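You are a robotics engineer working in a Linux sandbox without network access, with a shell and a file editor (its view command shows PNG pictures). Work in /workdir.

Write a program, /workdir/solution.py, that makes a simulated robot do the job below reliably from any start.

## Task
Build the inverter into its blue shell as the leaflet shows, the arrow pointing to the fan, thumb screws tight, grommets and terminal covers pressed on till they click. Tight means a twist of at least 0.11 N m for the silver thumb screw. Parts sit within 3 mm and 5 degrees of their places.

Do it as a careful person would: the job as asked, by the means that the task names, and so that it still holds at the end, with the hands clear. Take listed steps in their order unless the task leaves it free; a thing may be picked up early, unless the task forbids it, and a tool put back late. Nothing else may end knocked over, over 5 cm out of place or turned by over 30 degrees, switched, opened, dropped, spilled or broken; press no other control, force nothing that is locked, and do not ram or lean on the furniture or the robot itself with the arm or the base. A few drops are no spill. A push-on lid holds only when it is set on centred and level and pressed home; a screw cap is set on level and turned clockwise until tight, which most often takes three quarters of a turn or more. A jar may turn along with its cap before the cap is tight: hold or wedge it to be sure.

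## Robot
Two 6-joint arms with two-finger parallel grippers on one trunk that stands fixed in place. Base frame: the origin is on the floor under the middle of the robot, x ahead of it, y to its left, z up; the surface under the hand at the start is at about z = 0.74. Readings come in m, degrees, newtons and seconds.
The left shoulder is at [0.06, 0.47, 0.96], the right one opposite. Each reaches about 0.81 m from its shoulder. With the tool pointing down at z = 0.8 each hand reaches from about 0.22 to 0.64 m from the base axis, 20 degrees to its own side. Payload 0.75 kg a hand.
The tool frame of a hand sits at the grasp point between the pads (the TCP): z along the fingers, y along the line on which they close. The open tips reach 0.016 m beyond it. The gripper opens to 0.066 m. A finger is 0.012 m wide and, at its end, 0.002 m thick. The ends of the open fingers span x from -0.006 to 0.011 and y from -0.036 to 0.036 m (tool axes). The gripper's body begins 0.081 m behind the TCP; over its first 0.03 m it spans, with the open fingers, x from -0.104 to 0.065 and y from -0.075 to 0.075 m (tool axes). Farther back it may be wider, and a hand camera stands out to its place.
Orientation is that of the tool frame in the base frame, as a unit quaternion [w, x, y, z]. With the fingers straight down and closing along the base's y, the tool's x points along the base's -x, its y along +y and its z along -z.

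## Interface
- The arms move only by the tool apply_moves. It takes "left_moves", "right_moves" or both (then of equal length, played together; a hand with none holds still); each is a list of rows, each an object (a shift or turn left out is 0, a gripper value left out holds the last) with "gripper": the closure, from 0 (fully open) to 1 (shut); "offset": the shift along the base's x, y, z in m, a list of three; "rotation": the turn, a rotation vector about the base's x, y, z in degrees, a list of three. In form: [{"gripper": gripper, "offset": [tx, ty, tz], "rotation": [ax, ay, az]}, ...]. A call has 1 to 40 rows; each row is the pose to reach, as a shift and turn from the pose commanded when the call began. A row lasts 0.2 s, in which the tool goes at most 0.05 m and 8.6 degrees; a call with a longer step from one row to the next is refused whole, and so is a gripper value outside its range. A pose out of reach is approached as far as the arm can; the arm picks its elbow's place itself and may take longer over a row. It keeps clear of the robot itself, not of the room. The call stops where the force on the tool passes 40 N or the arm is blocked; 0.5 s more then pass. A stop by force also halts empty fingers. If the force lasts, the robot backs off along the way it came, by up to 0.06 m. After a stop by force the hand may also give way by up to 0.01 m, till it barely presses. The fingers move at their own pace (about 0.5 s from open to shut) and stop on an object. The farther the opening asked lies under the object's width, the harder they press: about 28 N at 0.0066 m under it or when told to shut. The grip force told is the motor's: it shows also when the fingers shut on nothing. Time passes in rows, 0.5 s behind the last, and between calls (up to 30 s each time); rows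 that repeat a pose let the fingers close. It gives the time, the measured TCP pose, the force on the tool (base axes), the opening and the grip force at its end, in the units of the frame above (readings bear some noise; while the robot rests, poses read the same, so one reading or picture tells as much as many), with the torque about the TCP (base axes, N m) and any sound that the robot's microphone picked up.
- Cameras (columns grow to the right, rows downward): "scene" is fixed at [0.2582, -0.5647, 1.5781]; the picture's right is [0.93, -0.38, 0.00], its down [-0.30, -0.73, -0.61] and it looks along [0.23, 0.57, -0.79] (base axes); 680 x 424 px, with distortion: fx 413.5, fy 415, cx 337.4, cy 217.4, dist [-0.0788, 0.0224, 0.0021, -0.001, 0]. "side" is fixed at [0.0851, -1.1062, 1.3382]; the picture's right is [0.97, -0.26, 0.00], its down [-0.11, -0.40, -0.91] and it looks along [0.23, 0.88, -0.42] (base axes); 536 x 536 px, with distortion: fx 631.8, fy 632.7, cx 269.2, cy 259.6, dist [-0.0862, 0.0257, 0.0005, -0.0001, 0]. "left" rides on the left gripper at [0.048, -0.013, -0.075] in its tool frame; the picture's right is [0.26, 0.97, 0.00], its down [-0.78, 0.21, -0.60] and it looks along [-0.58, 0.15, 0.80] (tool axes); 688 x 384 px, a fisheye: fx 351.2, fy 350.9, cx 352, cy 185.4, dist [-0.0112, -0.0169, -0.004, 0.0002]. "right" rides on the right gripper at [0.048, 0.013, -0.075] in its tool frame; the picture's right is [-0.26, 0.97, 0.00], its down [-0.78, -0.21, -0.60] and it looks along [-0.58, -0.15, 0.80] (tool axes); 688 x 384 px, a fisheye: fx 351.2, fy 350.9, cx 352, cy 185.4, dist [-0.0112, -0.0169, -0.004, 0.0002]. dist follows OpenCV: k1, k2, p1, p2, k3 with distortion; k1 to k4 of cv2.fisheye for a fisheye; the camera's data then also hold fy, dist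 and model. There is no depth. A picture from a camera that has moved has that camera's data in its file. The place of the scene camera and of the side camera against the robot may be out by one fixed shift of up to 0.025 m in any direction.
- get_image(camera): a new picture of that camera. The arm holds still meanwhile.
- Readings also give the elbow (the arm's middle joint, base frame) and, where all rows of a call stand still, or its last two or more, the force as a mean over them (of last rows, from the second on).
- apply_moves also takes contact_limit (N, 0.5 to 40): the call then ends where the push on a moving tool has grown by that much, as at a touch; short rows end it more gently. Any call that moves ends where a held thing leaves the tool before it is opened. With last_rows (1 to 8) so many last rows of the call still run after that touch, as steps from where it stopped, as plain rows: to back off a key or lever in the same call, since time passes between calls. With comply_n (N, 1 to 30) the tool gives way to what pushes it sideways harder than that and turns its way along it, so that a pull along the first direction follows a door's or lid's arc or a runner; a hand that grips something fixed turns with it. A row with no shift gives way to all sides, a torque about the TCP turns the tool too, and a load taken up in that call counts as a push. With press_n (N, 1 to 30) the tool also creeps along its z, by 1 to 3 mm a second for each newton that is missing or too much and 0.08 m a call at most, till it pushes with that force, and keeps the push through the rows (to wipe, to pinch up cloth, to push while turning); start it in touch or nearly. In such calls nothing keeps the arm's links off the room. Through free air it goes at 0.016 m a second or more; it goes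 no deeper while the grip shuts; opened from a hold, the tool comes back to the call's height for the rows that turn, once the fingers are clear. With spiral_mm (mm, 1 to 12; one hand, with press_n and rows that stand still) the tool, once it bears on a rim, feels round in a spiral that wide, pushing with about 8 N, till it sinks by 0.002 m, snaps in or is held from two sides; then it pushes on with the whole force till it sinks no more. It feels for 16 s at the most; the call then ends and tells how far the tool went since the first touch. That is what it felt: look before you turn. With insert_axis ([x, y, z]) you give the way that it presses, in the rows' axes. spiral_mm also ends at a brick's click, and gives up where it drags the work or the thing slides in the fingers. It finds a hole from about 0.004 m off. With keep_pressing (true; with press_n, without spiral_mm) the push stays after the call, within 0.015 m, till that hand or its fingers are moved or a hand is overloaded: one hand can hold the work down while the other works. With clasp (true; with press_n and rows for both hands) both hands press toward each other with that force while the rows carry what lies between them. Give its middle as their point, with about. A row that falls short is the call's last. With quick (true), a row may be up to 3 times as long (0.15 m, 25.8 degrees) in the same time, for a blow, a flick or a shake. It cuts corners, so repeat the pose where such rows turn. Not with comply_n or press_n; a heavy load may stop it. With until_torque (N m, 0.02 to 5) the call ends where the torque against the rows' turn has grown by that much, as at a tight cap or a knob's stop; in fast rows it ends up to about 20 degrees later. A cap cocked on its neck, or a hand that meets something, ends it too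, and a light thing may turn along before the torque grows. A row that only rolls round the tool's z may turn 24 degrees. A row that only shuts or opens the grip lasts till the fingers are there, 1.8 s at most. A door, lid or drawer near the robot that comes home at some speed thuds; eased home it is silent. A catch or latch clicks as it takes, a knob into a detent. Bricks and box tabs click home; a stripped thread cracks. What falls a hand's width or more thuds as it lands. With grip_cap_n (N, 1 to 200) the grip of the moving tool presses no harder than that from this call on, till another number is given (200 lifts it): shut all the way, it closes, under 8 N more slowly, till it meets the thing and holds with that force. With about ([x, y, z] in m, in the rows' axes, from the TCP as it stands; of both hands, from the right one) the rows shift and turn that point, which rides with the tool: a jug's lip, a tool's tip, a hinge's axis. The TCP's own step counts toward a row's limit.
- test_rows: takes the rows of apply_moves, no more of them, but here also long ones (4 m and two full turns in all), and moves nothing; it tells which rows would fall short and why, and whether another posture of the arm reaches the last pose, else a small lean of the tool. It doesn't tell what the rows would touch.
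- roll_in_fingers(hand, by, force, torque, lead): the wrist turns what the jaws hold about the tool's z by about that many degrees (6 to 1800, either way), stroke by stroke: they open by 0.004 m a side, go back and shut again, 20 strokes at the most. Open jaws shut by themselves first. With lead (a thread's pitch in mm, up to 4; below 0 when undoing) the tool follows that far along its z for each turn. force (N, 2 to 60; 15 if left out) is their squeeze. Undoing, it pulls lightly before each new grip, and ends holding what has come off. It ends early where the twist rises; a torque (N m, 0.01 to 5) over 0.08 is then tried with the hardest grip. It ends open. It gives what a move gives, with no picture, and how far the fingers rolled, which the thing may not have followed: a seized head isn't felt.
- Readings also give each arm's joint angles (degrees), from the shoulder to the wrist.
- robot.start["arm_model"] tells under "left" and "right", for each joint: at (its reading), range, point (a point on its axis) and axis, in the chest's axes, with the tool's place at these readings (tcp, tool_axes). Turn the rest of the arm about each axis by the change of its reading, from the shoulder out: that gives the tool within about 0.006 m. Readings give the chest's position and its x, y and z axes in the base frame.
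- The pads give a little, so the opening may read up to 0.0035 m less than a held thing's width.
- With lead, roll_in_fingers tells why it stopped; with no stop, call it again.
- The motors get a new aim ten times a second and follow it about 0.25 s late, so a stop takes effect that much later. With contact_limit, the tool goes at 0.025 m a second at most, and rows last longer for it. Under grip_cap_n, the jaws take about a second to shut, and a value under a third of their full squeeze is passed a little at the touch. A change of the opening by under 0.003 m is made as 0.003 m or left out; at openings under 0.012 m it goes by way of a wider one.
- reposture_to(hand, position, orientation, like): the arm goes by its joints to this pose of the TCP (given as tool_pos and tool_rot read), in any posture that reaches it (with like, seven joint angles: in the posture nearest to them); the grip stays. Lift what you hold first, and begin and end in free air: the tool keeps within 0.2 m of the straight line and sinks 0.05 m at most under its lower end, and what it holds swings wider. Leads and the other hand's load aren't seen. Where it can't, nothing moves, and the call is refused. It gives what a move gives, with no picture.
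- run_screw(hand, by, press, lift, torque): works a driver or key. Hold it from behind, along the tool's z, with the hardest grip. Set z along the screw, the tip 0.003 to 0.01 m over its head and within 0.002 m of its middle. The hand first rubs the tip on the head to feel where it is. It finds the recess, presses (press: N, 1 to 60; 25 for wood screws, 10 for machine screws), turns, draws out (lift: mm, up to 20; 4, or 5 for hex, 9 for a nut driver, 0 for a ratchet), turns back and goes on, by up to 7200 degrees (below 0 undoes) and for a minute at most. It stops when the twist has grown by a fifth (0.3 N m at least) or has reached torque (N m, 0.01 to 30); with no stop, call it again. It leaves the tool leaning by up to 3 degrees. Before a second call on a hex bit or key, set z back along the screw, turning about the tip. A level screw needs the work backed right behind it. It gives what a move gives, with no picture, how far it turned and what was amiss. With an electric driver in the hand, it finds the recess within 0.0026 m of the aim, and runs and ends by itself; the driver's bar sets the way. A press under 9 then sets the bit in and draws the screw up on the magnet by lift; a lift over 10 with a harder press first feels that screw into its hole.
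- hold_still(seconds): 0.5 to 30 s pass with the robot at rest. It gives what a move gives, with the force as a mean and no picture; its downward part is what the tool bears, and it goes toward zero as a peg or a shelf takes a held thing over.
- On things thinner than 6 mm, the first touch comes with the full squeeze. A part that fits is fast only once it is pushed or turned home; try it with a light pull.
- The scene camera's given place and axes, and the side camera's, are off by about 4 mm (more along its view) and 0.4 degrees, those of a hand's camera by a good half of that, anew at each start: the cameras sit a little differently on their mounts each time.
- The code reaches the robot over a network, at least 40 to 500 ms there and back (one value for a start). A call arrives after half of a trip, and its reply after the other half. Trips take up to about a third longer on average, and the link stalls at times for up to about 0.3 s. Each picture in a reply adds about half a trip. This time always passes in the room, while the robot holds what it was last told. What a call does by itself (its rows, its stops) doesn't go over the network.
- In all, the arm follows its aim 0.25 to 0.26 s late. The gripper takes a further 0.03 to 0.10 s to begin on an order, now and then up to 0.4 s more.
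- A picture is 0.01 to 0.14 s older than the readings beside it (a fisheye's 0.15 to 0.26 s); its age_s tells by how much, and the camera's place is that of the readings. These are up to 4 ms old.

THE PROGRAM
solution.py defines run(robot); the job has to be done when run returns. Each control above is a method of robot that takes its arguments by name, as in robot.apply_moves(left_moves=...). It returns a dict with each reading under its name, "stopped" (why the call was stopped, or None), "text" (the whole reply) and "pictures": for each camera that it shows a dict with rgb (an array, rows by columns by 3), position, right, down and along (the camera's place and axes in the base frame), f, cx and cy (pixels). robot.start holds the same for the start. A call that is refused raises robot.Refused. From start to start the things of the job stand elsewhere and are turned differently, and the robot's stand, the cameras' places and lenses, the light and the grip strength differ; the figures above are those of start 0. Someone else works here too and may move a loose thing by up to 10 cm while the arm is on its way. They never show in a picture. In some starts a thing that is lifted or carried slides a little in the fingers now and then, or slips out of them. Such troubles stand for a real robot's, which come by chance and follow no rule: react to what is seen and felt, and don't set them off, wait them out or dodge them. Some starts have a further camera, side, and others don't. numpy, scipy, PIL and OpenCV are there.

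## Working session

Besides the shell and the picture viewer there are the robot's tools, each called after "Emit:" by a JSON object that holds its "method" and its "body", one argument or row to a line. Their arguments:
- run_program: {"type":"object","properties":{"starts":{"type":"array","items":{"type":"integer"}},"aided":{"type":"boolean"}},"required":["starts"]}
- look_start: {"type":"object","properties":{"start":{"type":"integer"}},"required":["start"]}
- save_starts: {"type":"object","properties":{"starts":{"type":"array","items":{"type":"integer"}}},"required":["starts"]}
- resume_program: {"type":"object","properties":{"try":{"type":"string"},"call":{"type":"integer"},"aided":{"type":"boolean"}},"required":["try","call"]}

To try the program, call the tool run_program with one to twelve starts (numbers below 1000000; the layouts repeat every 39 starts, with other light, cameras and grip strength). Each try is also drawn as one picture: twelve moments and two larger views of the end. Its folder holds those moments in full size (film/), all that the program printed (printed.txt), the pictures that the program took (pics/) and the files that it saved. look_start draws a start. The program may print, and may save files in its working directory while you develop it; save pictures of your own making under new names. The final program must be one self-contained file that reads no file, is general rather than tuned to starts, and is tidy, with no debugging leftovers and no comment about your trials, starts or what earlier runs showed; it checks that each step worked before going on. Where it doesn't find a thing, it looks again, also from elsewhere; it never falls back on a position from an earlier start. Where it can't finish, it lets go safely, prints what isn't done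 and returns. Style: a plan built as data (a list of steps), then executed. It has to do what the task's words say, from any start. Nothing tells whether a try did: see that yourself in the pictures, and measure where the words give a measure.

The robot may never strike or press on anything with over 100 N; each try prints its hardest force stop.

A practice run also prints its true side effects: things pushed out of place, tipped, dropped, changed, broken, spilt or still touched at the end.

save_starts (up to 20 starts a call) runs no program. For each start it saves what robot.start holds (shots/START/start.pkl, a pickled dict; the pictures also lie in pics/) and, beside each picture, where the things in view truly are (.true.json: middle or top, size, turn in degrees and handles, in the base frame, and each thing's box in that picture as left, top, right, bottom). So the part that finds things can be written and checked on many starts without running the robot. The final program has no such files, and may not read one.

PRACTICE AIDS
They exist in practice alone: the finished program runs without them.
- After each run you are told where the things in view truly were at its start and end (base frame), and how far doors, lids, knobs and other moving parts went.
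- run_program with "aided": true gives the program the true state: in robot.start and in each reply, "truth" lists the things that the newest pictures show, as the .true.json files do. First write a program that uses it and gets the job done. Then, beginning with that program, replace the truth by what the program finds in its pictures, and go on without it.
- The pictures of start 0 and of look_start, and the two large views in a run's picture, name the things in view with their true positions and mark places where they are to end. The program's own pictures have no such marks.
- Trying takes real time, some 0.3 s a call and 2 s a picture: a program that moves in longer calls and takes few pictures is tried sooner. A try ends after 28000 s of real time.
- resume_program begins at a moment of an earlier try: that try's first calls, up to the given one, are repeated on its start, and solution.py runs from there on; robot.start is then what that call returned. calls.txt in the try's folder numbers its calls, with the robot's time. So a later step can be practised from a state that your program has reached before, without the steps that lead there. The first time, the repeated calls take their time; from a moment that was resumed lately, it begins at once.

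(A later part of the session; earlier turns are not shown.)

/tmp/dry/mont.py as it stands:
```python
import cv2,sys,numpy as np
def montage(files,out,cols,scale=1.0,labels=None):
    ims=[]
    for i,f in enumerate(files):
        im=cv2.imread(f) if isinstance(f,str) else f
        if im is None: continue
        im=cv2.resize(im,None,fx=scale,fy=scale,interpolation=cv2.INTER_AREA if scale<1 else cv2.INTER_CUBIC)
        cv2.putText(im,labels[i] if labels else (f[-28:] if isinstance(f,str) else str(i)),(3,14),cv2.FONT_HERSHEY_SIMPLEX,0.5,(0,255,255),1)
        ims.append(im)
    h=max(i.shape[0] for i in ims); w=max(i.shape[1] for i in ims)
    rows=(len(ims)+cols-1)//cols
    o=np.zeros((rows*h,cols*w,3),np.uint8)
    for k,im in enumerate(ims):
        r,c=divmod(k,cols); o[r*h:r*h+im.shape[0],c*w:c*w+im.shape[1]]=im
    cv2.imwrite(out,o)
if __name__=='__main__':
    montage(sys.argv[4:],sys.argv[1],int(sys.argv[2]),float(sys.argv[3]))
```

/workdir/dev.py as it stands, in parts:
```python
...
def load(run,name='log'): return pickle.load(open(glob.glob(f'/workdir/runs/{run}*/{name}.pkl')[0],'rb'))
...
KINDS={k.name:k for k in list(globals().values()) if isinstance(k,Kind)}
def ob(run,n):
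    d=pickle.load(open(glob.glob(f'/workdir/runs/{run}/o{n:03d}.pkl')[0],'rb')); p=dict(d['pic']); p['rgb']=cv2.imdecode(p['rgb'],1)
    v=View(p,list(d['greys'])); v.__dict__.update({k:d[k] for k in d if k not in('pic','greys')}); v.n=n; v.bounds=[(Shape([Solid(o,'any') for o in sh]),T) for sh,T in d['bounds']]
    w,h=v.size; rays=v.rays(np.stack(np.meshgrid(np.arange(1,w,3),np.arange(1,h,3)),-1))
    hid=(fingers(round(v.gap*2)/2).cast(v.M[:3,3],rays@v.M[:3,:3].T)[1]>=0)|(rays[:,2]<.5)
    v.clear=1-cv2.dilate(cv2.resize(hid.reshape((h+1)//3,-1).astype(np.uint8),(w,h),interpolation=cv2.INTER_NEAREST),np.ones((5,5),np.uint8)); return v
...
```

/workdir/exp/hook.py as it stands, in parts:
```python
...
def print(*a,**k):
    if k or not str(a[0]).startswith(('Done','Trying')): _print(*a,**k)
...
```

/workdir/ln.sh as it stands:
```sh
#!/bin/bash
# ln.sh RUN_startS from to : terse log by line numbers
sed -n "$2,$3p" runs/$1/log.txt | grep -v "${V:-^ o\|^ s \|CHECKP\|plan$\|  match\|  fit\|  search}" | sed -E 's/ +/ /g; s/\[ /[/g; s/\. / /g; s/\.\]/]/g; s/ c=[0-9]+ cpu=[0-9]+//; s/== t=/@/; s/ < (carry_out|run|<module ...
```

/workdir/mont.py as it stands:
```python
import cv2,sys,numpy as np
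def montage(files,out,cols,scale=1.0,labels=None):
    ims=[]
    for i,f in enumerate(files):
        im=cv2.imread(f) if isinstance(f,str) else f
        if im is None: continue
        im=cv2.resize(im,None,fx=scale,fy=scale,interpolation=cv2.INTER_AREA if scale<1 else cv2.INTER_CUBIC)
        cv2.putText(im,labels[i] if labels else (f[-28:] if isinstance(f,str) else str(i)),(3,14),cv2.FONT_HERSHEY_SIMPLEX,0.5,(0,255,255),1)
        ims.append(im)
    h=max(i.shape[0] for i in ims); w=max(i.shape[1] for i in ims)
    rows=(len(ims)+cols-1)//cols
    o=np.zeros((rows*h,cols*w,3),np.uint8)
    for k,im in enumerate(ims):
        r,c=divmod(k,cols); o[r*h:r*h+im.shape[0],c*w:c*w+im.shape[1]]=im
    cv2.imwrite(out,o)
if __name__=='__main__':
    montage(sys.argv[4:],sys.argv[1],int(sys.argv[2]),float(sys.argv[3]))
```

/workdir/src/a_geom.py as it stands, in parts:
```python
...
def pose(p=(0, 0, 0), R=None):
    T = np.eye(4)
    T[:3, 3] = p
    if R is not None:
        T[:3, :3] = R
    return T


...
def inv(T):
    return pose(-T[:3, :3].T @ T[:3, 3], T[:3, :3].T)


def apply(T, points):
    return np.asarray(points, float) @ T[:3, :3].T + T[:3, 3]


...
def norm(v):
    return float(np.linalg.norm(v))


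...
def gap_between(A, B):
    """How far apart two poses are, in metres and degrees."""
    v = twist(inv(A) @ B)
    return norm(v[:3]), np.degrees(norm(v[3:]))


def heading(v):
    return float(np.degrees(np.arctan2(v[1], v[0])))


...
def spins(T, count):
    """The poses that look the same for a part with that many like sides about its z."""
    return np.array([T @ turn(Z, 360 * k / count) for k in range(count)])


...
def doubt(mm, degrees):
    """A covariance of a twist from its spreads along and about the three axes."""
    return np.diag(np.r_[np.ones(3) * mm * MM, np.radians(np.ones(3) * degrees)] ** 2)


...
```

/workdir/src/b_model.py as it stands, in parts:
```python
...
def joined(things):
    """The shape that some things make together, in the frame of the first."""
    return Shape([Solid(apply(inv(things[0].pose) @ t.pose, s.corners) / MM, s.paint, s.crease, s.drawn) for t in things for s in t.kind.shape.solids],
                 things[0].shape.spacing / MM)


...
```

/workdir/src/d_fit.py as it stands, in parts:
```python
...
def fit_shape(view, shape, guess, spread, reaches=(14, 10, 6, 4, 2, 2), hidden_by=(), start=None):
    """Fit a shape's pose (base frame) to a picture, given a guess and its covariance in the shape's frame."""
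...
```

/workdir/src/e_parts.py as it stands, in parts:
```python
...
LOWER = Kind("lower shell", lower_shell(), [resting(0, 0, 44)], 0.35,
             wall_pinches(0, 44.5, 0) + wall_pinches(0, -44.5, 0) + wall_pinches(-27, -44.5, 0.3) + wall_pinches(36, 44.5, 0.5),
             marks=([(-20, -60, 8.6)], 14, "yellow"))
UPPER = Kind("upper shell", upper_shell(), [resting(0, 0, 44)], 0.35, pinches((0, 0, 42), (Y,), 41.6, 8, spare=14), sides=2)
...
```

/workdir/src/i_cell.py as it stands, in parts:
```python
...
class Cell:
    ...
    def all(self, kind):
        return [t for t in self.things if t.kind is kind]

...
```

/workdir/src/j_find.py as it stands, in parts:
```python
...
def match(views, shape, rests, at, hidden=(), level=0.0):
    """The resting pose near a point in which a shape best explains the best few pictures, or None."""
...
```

```bash
cd /workdir && grep -n "def joined" -A8 src/*.py | cut -c1-170; cat > /tmp/x.py <<'EOF'
from dev import *
rows=pickle.load(open('/tmp/rows.pkl','rb')); rng=np.random.default_rng(0)
ov=[r for r in rows if r[7]<16 and .22<r[8]<.28 and not r[9] and (r[2]<.7 or r[11] or rng.random()<.15)]
class P: pass
out=[]
for r in ov:
    v=ob(r[0],r[1]); T=dict(v.things)['lower shell']; tr=[t for t in v.truth if 'lower' in t['name']][0]
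    inside=lambda n,S: n not in('lower shell','strip','rack','stand') and (np.abs(apply(inv(T),S[:3,3]))<(.14,.068,.08)).all() and S[2,3]>.742+.008*KINDS[n].small
    rid=[]
    for n,S in [('lower shell',T)]+[x for x in v.things if inside(*x)]:
        p=P(); p.shape=KINDS[n].shape; p.pose=S; rid.append(p)
    whole=joined(rid); others=[(KINDS[n].shape,S) for n,S in v.things if S[2,3]>0 and n!='lower shell' and not inside(n,S)]
    t0=time.time(); m=match([v],whole,LOWER.rests,apply(T,LOWER.shape.middle),others)
    M=min(spins(m.T,2),key=lambda A:gap_between(A,T)[1])
    own=joined([p for p in rid if p.shape in(LOWER.shape,UPPER.shape)])
    f=fit_shape(v,own,M,doubt([6,6,.3],[.15,.15,5]),(20,14,10,6,4,2,2),[(p.shape,p.pose@inv(T)@M) for p in rid[1:] if p.shape is not UPPER.shape][:0])
    e=lambda A:f"{norm((apply(A,LOWER.shape.middle)-tr['centre'])[:2])*1e3:.0f},{abs((heading(A[:3,0])-tr['yaw']+180)%360-180):.0f}"
    out.append(f"{r[0][9:]}:{r[1]}{'c'*int(r[11])} {r[2]:.2f}/{e(T)} m{m.score:.2f}/{e(M)} f{f.cover:.2f}/{e(f.T)}")
print(' | '.join(out), time.time()-t0)
EOF
PYTHONPATH=$PYTHONPATH:. python /tmp/x.py
```

```text
src/b_model.py:112:def joined(things):
src/b_model.py-113-    """The shape that some things make together, in the frame of the first."""
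src/b_model.py-114-    return Shape([Solid(apply(inv(things[0].pose) @ t.pose, s.corners) / MM, s.paint, s.crease, s.drawn) for t in things for s in t.kind.shape.solids],
src/b_model.py-115-                 things[0].shape.spacing / MM)
src/b_model.py-116-
src/b_model.py-117-
src/b_model.py-118-def separation(a, at_a, b, at_b, far):
src/b_model.py-119-    """Roughly the distance between two shapes at two poses, told up to `far`."""
src/b_model.py-120-    nearest = farTraceback (most recent call last):
  File "/tmp/x.py", line 12, in <module>
    whole=joined(rid); others=[(KINDS[n].shape,S) for n,S in v.things if S[2,3]>0 and n!='lower shell' and not inside(n,S)]
  File "/workdir/src/b_model.py", line 114, in joined
    return Shape([Solid(apply(inv(things[0].pose) @ t.pose, s.corners) / MM, s.paint, s.crease, s.drawn) for t in things for s in t.kind.shape.solids],
                                                                                                                                  ^^^^^^
AttributeError: 'P' object has no attribute 'kind'
```

```bash
cd /workdir && sed -i 's/p=P(); p.shape/p=P(); p.kind=KINDS[n]; p.shape/' /tmp/x.py && PYTHONPATH=$PYTHONPATH:. python /tmp/x.py
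```

```text
Still running in the background as job /tmp/bash_jobs.1000/f522c3f8fdbd (pid 7035).
```

```bash
cd /workdir && kill -- -$(cat /tmp/bash_jobs.1000/f522c3f8fdbd/pid); sed -i 's/m=match(\[v\],whole,LOWER.rests,/m=match([v],whole,[LOWER.rests[0]._replace(T=turn(Z,heading(T[:3,0])+a),turns=1) for a in range(-18,19,6)],/' /tmp/x.py && sed -i 's/^print(.*/print(" | ".join(out), time.time()-t0, len(ov))/' /tmp/x.py && time PYTHONPATH=$PYTHONPATH:. timeout 550 python /tmp/x.py
```

```text
0:121 0.77/4,0 m0.42/4,0 f0.71/4,0 | 0:184c 0.96/4,0 m0.87/6,0 f0.89/4,0 | 0:214c 0.98/4,0 m0.83/6,0 f0.82/4,0 | 0:215c 0.71/4,0 m0.60/6,0 f0.69/4,1 | 0:219c 0.69/25,0 m0.82/6,0 f0.84/4,0 | 0:221c 0.68/25,0 m0.82/6,0 f0.84/4,0 | 0:244c 0.96/4,0 m0.85/6,0 f0.80/4,0 | 0:307c 0.86/4,0 m0.04/5,0 f0.69/4,0 | 0:308c 0.96/4,0 m0.85/6,0 f0.80/4,0 | 0:347c 0.66/4,0 m0.04/5,0 f0.62/4,1 | 0:348c 0.96/4,0 m0.86/6,0 f0.75/4,0 | 0:371c 0.97/4,0 m0.86/6,0 f0.77/4,0 | 0:394c 0.97/4,0 m0.86/6,0 f0.78/4,0 | 0:417c 0.97/4,0 m0.86/6,0 f0.76/4,0 | 0:425c 0.94/4,0 m0.87/6,0 f0.81/4,0 | 1:34 0.47/4,1 m0.81/4,1 f0.46/4,2 | 1:37 0.44/6,1 m0.83/6,1 f0.42/6,1 | 1:38 0.54/6,1 m0.82/6,1 f0.41/7,0 | 1:39 0.54/6,1 m0.81/6,1 f0.43/7,1 | 1:40 0.51/7,1 m0.84/7,1 f0.49/7,0 | 1:77 0.86/7,0 m0.47/7,0 f0.86/7,0 | 1:139c 0.60/2,0 m0.79/4,0 f0.52/4,1 | 1:140c 0.98/4,1 m0.88/6,1 f0.84/3,0 | 1:147c 0.85/4,0 m0.85/26,0 f0.49/23,0 | 1:166c 0.98/5,0 m0.85/6,0 f0.95/5,0 | 1:174c 0.87/5,0 m0.87/11,0 f0.51/8,1 | 1:218c 0.60/2,0 m0.82/3,0 f0.53/3,1 | 1:219c 0.49/2,0 m0.66/5,0 f0.54/6,0 | 1:220c 0.98/6,1 m0.84/1,1 f0.81/3,1 | 1:221c 0.93/6,0 m0.85/2,0 f0.76/6,1 | 1:244c 0.83/3,1 m0.81/8,1 f0.71/2,1 | 1:303c 0.12/16,5 m0.81/9,1 f0.47/8,0 | 1:306c 0.40/5,0 m0.82/6,0 f0.47/8,0 | 1:308c 0.99/3,1 m0.84/5,1 f0.41/4,1 | 1:313c 0.98/3,1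 m0.83/5,1 f0.49/4,1 | 1:327c 0.67/11,0 m0.04/12,6 f0.56/11,0 | 1:328c 0.97/6,0 m0.86/7,0 f0.88/6,0 | 1:342c 0.60/11,1 m0.04/7,1 f0.52/11,1 | 1:350c 0.99/6,0 m0.89/3,0 f0.95/6,0 | 1:376c 0.63/8,2 m0.09/8,2 f0.37/9,2 | 1:377c 0.97/5,0 m0.85/11,0 f0.92/5,0 | 1:385c 0.87/6,0 m0.88/4,0 f0.79/2,0 | 1:413c 0.93/5,0 m0.88/4,0 f0.77/2,0 | 1:428c 1.00/5,0 m0.87/11,0 f0.95/5,0 | 1:436c 0.93/5,0 m0.89/5,0 f0.80/3,0 | 1:463c 0.93/5,0 m0.88/5,0 f0.78/2,0 | 1:478c 0.99/5,0 m0.87/11,0 f0.95/5,0 | 1:486c 0.89/5,0 m0.89/5,0 f0.90/5,0 | 1:531c 0.91/5,0 m0.78/7,0 f0.85/5,0 | 1:578c 0.98/5,0 m0.83/7,0 f0.95/5,0 | 12:169 0.84/2,0 m0.61/2,0 f0.78/2,0 | 12:174 0.78/2,0 m0.53/2,0 f0.75/2,0 | 12:237c 0.84/2,0 m0.86/3,0 f0.69/2,1 | 12:248c 0.97/2,0 m0.84/5,0 f0.80/2,1 | 12:250c 0.96/2,0 m0.88/3,0 f0.87/2,1 | 12:266c 0.86/2,0 m0.85/3,0 f0.78/2,0 | 12:307c 0.97/1,0 m0.83/3,0 f0.83/2,0 | 12:309c 0.83/1,0 m0.87/5,0 f0.72/1,0 | 12:346c 0.80/2,0 m0.13/4,0 f0.30/3,0 | 2:190c 0.98/1,0 m0.87/5,0 f0.76/1,0 | 2:207c 0.97/2,0 m0.85/6,0 f0.88/2,0 | 2:213c 0.97/2,0 m0.86/6,0 f0.77/1,0 | 2:230c 0.95/2,0 m0.87/6,0 f0.87/2,0 | 2:236c 0.97/2,0 m0.86/6,0 f0.87/2,0 | 2:253c 0.95/3,0 m0.87/6,0 f0.92/2,0 | 2:259c 0.98/3,0 m0.86/2,0 f0.89/2,0 | 2:276c 0.97/3,0 m0.87/7,0 f0.96/3,0 | 2:282c 0.96/3,0 m0.86/7,0 f0.89/2,0 | 2:299c 0.96/3,0 m0.86/7,0 f0.95/3,0 | 2:321c 0.97/3,0 m0.84/7,0 f0.91/3,0 | 21:128 0.89/4,0 m0.87/4,0 f0.88/4,0 | 21:183 0.88/4,0 m0.87/4,0 f0.90/4,0 | 21:896 0.85/5,1 m0.87/5,1 f0.86/5,1 | 3:424 0.70/4,1 m0.45/3,1 f0.62/4,1 | 3:564c 0.81/4,1 m0.89/2,1 f0.72/4,1 | 3:594c 0.91/4,1 m0.89/3,1 f0.82/4,1 | 3:666c 0.80/8,1 m0.85/6,1 f0.71/4,1 | 3:683c 0.96/4,1 m0.82/2,1 f0.81/4,1 | 3:689c 0.84/4,1 m0.66/2,1 f0.71/3,1 | 3:699c 0.94/3,1 m0.83/2,1 f0.68/3,1 | 3:716c 0.98/3,1 m0.82/1,1 f0.82/3,1 | 3:740c 0.96/3,1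 m0.85/2,1 f0.71/3,1 | 3:757c 0.96/3,1 m0.82/2,1 f0.79/3,1 | 6:106c 0.91/5,0 m0.86/6,0 f0.77/5,0 | 6:129c 0.94/5,0 m0.88/6,0 f0.97/5,0 | 6:130c 0.86/5,0 m0.87/6,0 f0.94/5,0 | 6:152c 0.96/5,0 m0.87/6,0 f0.98/5,0 | 6:153c 0.80/5,0 m0.87/6,0 f0.95/5,0 | 6:175c 0.96/5,0 m0.88/6,0 f0.96/5,0 | 6:176c 0.87/5,0 m0.87/6,0 f0.94/5,0 | 6:220c 0.94/4,1 m0.86/5,1 f0.87/4,0 | 6:269c 0.97/4,0 m0.87/6,0 f0.91/4,0 | 6:340c 0.70/4,1 m0.11/4,1 f0.45/4,1 | 6:341c 0.96/4,1 m0.86/3,1 f0.80/3,1 | 6:372c 0.86/4,1 m0.89/8,1 f0.74/4,1 | 6:381c 0.81/4,1 m0.89/8,1 f0.74/4,1 | 6:392c 0.77/5,0 m0.09/3,0 f0.31/5,1 | 8:119 0.89/2,0 m0.90/2,0 f0.89/2,0 | 8:364 0.79/2,0 m0.83/2,0 f0.80/2,0 | 8:562 0.83/1,0 m0.46/3,0 f0.75/1,0 | 8:601c 0.72/3,1 m0.89/5,1 f0.69/4,1 | 8:631c 0.94/2,1 m0.87/2,1 f0.80/4,1 | 8:633c 0.86/2,1 m0.89/5,1 f0.83/4,1 | 8:662c 0.90/2,0 m0.88/5,0 f0.83/3,0 | 8:685c 0.94/2,1 m0.87/5,1 f0.82/3,1 | 8:731c 0.97/2,1 m0.87/11,1 f0.84/4,0 | 8:785c 0.79/2,0 m0.15/6,0 f0.32/3,0 | 8:901c 0.99/2,0 m0.88/4,0 f0.80/1,0 | 9:123 0.81/5,0 m0.89/5,0 f0.80/5,0 | 9:362c 0.97/6,0 m0.89/12,0 f0.89/8,0 | 9:378c 0.94/6,0 m0.86/12,0 f0.80/8,0 | 9:429c 0.86/6,0 m0.88/9,0 f0.91/6,0 | 9:446c 0.89/6,0 m0.82/4,0 f0.88/6,0 | 9:453c 0.87/6,0 m0.87/9,0 f0.90/6,0 | 9:470c 0.95/6,0 m0.83/4,0 f0.81/6,0 | 9:479c 0.91/6,0 m0.88/9,0 f0.94/6,0 | 9:496c 0.93/6,0 m0.83/4,0 f0.92/6,0 | 9:539c 0.43/12,0 m0.92/5,0 f0.95/5,0 | 9:556c 0.99/6,0 m0.82/3,0 f0.90/5,0 | 9:567c 0.82/5,0 m0.87/8,0 f0.80/5,0 | 9:590c 0.78/6,0 m0.05/4,0 f0.61/6,0 | 9:591c 0.86/6,0 m0.01/4,0 f0.63/5,0 | 9:608c 0.97/6,1 m0.82/9,1 f0.90/6,1 | 9:615c 0.98/6,1 m0.89/9,1 f0.97/6,1 | 9:649c 0.84/6,0 m0.14/5,0 f0.38/6,0 | 9:666c 0.99/6,0 m0.83/10,0 f0.93/6,0 | 12:303c 0.86/2,0 m0.87/1,0 f0.75/2,0 | 12:309c 0.91/3,0 m0.88/1,0 f0.81/2,0 | 12:338c 0.89/2,0 m0.86/2,0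 f0.75/2,0 | 12:383c 0.72/2,0 m0.84/1,0 f0.66/2,0 | 12:388c 0.73/1,0 m0.86/2,0 f0.72/1,0 | 12:403c 0.52/2,0 m0.15/1,0 f0.41/2,0 | 14:220c 0.88/5,1 m0.88/7,1 f0.85/6,1 | 14:226c 0.97/4,0 m0.87/4,0 f0.86/4,0 | 14:248c 0.96/5,1 m0.86/7,1 f0.83/5,1 | 14:284c 0.94/5,1 m0.86/7,1 f0.77/5,1 | 14:287c 0.94/5,1 m0.86/7,1 f0.78/5,1 | 14:316c 0.93/5,1 m0.86/7,1 f0.77/5,1 | 14:347c 0.94/5,1 m0.85/7,1 f0.78/5,1 | 14:409c 0.35/6,1 m0.11/3,1 f0.26/6,1 | 14:426c 0.96/6,1 m0.82/6,1 f0.84/6,1 | 14:449c 0.52/5,1 m0.10/3,1 f0.40/4,2 | 21:204c 0.75/3,0 m0.85/4,0 f0.69/3,0 | 21:312c 0.74/3,1 m0.81/4,1 f0.78/4,1 | 21:313c 0.67/4,1 m0.65/4,1 f0.56/4,1 | 21:318c 0.91/3,0 m0.82/4,0 f0.81/3,0 | 21:336c 0.66/2,0 m0.68/3,0 f0.49/3,1 | 21:358c 0.89/3,0 m0.87/4,0 f0.74/3,0 | 21:363c 0.86/4,1 m0.84/3,1 f0.67/4,1 | 21:434c 0.62/5,1 m0.09/12,7 f0.45/5,1 | 21:435c 0.87/4,0 m0.85/3,0 f0.75/4,0 | 21:443c 0.90/4,0 m0.76/7,0 f0.74/4,0 | 25:304c 0.81/3,1 m0.83/2,1 f0.62/3,1 | 25:308c 0.92/3,1 m0.87/3,1 f0.74/3,1 | 25:328c 0.79/3,0 m0.10/5,0 f0.49/3,0 | 25:329c 0.92/4,1 m0.87/3,1 f0.77/4,1 | 25:340c 0.89/3,1 m0.87/3,1 f0.72/4,1 | 25:350c 0.44/3,0 m0.16/5,0 f0.22/3,3 | 29:143 0.82/6,1 m0.51/6,1 f0.77/6,1 | 29:248 0.84/6,1 m0.57/6,1 f0.77/6,1 | 29:448 0.80/6,1 m0.44/5,1 f0.72/6,1 | 3:207 0.83/2,1 m0.88/2,1 f0.80/2,0 | 3:248 0.79/3,1 m0.83/3,1 f0.78/3,0 | 3:363 0.88/4,1 m0.49/2,1 f0.80/3,1 | 3:401 0.78/4,1 m0.49/4,1 f0.68/4,1 | 3:526c 0.83/3,1 m0.85/5,1 f0.74/3,1 | 3:532c 0.97/3,1 m0.88/4,1 f0.88/3,1 | 3:549c 0.81/3,0 m0.55/3,0 f0.73/3,0 | 33:212c 0.74/4,0 m0.75/4,0 f0.69/4,1 | 33:218c 0.75/3,0 m0.75/5,0 f0.64/3,0 | 33:240c 0.82/2,0 m0.77/4,0 f0.72/3,0 | 33:278c 0.87/3,0 m0.83/3,0 f0.70/3,0 | 33:283c 0.97/3,0 m0.88/4,0 f0.77/3,0 | 33:288c 0.95/3,0 m0.89/5,0 f0.79/3,0 | 33:353c 0.95/3,0 m0.84/2,0 f0.80/3,0 | 33:369c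 0.89/3,0 m0.80/5,0 f0.69/3,0 | 33:405c 0.98/4,0 m0.83/6,0 f0.81/4,0 | 33:415c 0.97/4,0 m0.85/3,0 f0.77/3,0 | 33:420c 0.95/3,0 m0.85/5,0 f0.76/3,0 | 33:440c 0.97/4,1 m0.86/6,1 f0.80/3,1 | 33:446c 0.96/3,0 m0.87/4,0 f0.76/3,0 | 37:270 0.69/3,1 m0.36/3,1 f0.63/3,0 | 37:275 0.08/14,15 m0.33/4,3 f0.63/4,1 | 37:304 0.79/3,0 m0.40/2,0 f0.66/3,0 | 37:375 0.65/4,0 m0.19/3,0 f0.59/4,0 | 37:376 0.48/4,0 m0.22/3,0 f0.46/4,0 | 37:380 0.43/4,0 m0.13/2,0 f0.40/4,0 | 37:383 0.50/4,0 m0.20/2,0 f0.45/4,0 | 37:387 0.42/4,0 m0.23/2,0 f0.39/4,0 | 37:402 0.52/4,0 m0.21/2,0 f0.48/4,0 | 37:477 0.85/4,0 m0.83/5,0 f0.57/4,0 | 7:198c 0.94/6,1 m0.86/8,1 f0.85/6,1 | 7:199c 0.95/6,1 m0.86/8,1 f0.86/6,1 | 7:222c 0.97/6,0 m0.86/4,0 f0.91/6,0 | 7:251c 0.94/6,0 m0.87/9,0 f0.85/6,1 | 7:256c 0.56/30,0 m0.86/7,0 f0.80/6,0 | 7:260c 0.61/30,0 m0.86/7,0 f0.85/6,0 | 7:264c 0.60/30,0 m0.86/7,0 f0.85/6,0 1.035703182220459 198
real	3m12.847s
user	3m1.013s
sys	0m11.613s
```

```bash
cd /workdir && X="inhand\|inspect\|  ->" W=150 ./ln.sh 040_start29 150 232 | cut -c1-150; echo ======; X="inhand\|inspect\|  ->" W=170 ./ln.sh 040_start3 136 215
```

```text
 press 25 9/21:5.0 11/12:4.8 18/27:4.9 22/28:4.6 7/12:4.8 -2/15:6.9 False
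@334 poke gro2
 !! 364.0 heard: snap
 press 60 7/12:5.2 13/13:4.1 16/17:3.1 19/21:2.1 22/22:1.5 10/14:1.6 -0/8:2.3 True
 result gro2 True [0.5 -0.7 0.4 1.1 1 0 ] TO[0.4 -0.2 1.8] y-30 t5
@374 take low[512 106 770] y172 t0 left tilt 0 w 3 q [45.2 58.4 50.2 0.9 70.2 -142.7]
 shut 3.2 [1.2 -0.4 1.2 0.4 -0.3 -0.3] low[511 107 770] y172 t0 true[511 100 769] y171 t0
@394 bring low to bench [500 120 740] q [32.3 56.9 53.2 3.1 68.5 31.8]
 !! 398.4 stopped in row 13 (left hand)
 TROUBLE ('the left hand was stopped in row 13 (left hand)',) @ play < steer < go < travel < approach < insert < put_down < shift_part
@398 put back low [0.9 0.9 -3 2.3 -0.6 0 ]
@398 bring low to bench [525 100 740] q [39.1 48.4 70.2 -0.3 58.2 129.9]
 !! 402.2 stopped in row 8 (left hand)
 TROUBLE ('the left hand was stopped in row 8 (left hand)',) @ play < steer < go < travel < approach < insert < put_down < put_back
@402 bring low to bench [511.9 105.9 740.3] q [46 59.5 47.8 -1.6 72.5 -141.2]
 entered 0.013 [-0.1 0.1 12.9 0.5 0.5 0.2] F [-7.9 7.4 -5.1] gap 2.8
 rub 2 from 14.0 [0.8 -1 7.5 -0.2 -0.3 -0.3] F [-2.5 3.1 -2.3] gap 2.8
 sunk True [0.2 0.1 1.5 0 0 0 ] F [-4.5 4.6 -5.7] gap 2.8
 result low True [-0.9 0.3 0 -0.1 0 0.2] true[511 100 769] y171 t0
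@457 take low[513 106 770] y172 t0 left tilt -15 w 3 q [45.9 58 52.2 -10 57.4 43 ]
 shut 3.5 [0.6 -0.2 -0.2 0.2 -0.3 -0.4] low[513 106 770] y172 t0 true[511 100 769] y171 t0
@488 bring low to bench [500 120 740] q [31.6 57.1 53.8 11.2 78.1 -151.4]
 !! 491.8 stopped in row 7 (left hand)
 TROUBLE ('the left hand was stopped in row 7 (left hand)',) @ play < steer < go < travel < approach < insert < put_down < shift_part
@492 put back low [-1.1 1.5 -3.2 4 1.4 0 ]
@492 bring low to bench [550 125 740] q [29.2 58 52 14.9 73.3 -125.3]
 !! 496.4 stopped in row 13 (left hand)
 TROUBLE ('the left hand was stopped in row 13 (left hand)',) @ play < steer < go < travel < approach < insert < put_down < put_back
@496 bring low to bench [512.8 105.6 740.4] q [46.6 61.1 45.7 -11.9 64.3 42.9]
 TROUBLE ("a place is out of the left arm's reach",) @ reach < line < glide < enter < work_in < insert < put_down < put_back
@509 seek low
 -> low[515 106 770] y172 t0 true[514 100 769] y171 t0
 sought low[515 106 770] y172 t0 true[514 100 769] y171 t0
@519 take low[515 106 770] y172 t0 left tilt 15 w 3 q [46 56.5 55.7 -10.3 55.2 -136.5]
 shut 3.5 [0.6 0.2 -0.4 0 0 -0.4] low[515 106 770] y172 t0 true[514 100 769] y171 t0
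@548 bring low to bench [500 120 740] q [31.2 58.8 50.9 11.6 79.5 28.4]
 !! 550.9 stopped in row 6 (left hand): the arm was blocked
 TROUBLE ('the left hand was stopped in row 6 (left hand): the arm was blocked',) @ play < steer < go < travel < approach < insert < put_down < shift_
@551 put back low [0.6 1.6 -3.4 4.4 1 -0.2]
@551 bring low to bench [525 100 740] q [38.8 47.1 74.5 12.3 45.7 121.7]
 !! 554.5 stopped in row 6 (left hand)
 TROUBLE ('the left hand was stopped in row 6 (left hand)',) @ play < steer < go < travel < approach < insert < put_down < put_back
@554 bring low to bench [515.3 106.5 740.2] q [46.9 60.1 48.2 -12.6 62.8 -136 ]
======
@271 take gro0[325 -155 749] y0 t0 right tilt 0 w 15 q [48 30.8 106.5 2.6 44.4 122.7]
 shut 12.5 [-0.8 0.4 -0.2 0.3 0 -0.3] gro0[325 -155 749] y15 t0 true[323 -156 749] y-159 t0
@294 bring gro0 to seat [472.1 -58.1 753.1] q [42.9 61.7 44.3 3.4 75.5 102 ]
 entered 0.0084 [0.1 -0.2 6.8 -0.5 0.5 0.2] F [2.9 2.7 -0.9] gap 13.3
 rub 2 from 11.9 [-1.6 -0.2 5 -0.3 0.5 0.1] F [-6.4 -6.3 1.4] gap 13.3
 sunk True [-1.4 0.3 5 -0.4 0.5 0.2] F [-6.4 -6.3 1.4] gap 13.3
 press 25 2/8:4.3 11/20:3.2 15/20:2.8 19/26:2.4 5/11:2.4 -2/14:3.9 False
@346 poke gro0
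 !! 377.4 stopped in row 4 (right hand)
 TROUBLE ('the right hand was stopped in row 4 (right hand)',) @ play < spy < push < press < poke < press_home
 press 60 6/6:4.3 14/18:4.0 16/16:3.9 19/24:3.5 23/24:3.0 29/33:2.6 33/34:2.2 2/4:2.1 False
 result gro0 True [0 0.2 0.4 -0.7 -0.6 0 ] TO[0 -0.2 2.8] y13 t6
@384 take low[503 29 770] y30 t0 left tilt 30 w 3 q [55.5 59.5 54.6 -35.3 65.6 -81.6]
 shut 3.4 [-0.7 0.3 -0.3 -0.3 0 0.5] low[502 29 770] y31 t0 true[501 24 769] y30 t0
@418 bring low to bench [430 20 740] q [40.5 64.9 43.3 29.1 65.1 102.9]
 entered 0.0 [0.7 2.1 3.7 0.5 -0.2 0.3] F [-10.3 7.8 -3.5] gap 2.7
 sunk False [0 2.2 4.4 0.3 0 -0.3] F [-3.1 2.2 -4.4] gap 2.7
 entered 0.0 [1.4 4.9 7.8 0.8 -0.2 0.5] F [-14 12.2 -2.1] gap 2.7
 sunk False [1.1 2.8 3.7 0.3 -0.2 -0.3] F [-1.4 1.9 -2.9] gap 2.7
 entered 0.0 [1.3 3.5 2.4 0.3 0.3 -0.1] F [-2 1.7 -1.8] gap 2.7
 sunk True [1.2 2.9 2.1 0.7 -0.3 0 ] F [3.5 -3.3 -3.5] gap 2.7
 result low True [1 2.2 0.2 0 0 -0.5] true[431 16 769] y-106 t0
@470 take gro3[400 -199 748] y0 t1 right tilt 0 w 15 q [37 33.7 100.7 1.7 47.1 127.3]
 shut 12.9 [-0.7 -0.9 -0.2 0 -0.1 -0.3] gro3[400 -199 748] y0 t1 true[397 -202 749] y-3 t0
@497 bring gro3 to seat [354.3 -32.7 753.1] q [55.4 47.9 71.6 1.2 61.9 -108.6]
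 entered 0.0084 [1.2 1.5 6.4 -1.6 -0.2 -0.7] F [-2.3 -4.2 -1.1] gap 13.3
 rub 2 from 6.6 [1.4 1.7 6.3 0.2 -0.2 0.1] F [-0.5 -2.2 9.4] gap 13.3
 sunk True [-0.5 1.8 6.5 0 0.1 -0.2] F [-0.3 -1.4 -0.9] gap 13.3
 press 25 3/3:6.5 10/10:6.5 17/21:6.4 19/20:6.0 6/7:6.1 -0/1:7.3 False
@550 poke gro3
 TROUBLE ('the grommet is not where it was',) @ sight < poke < press_home
@564 seek gro3
```

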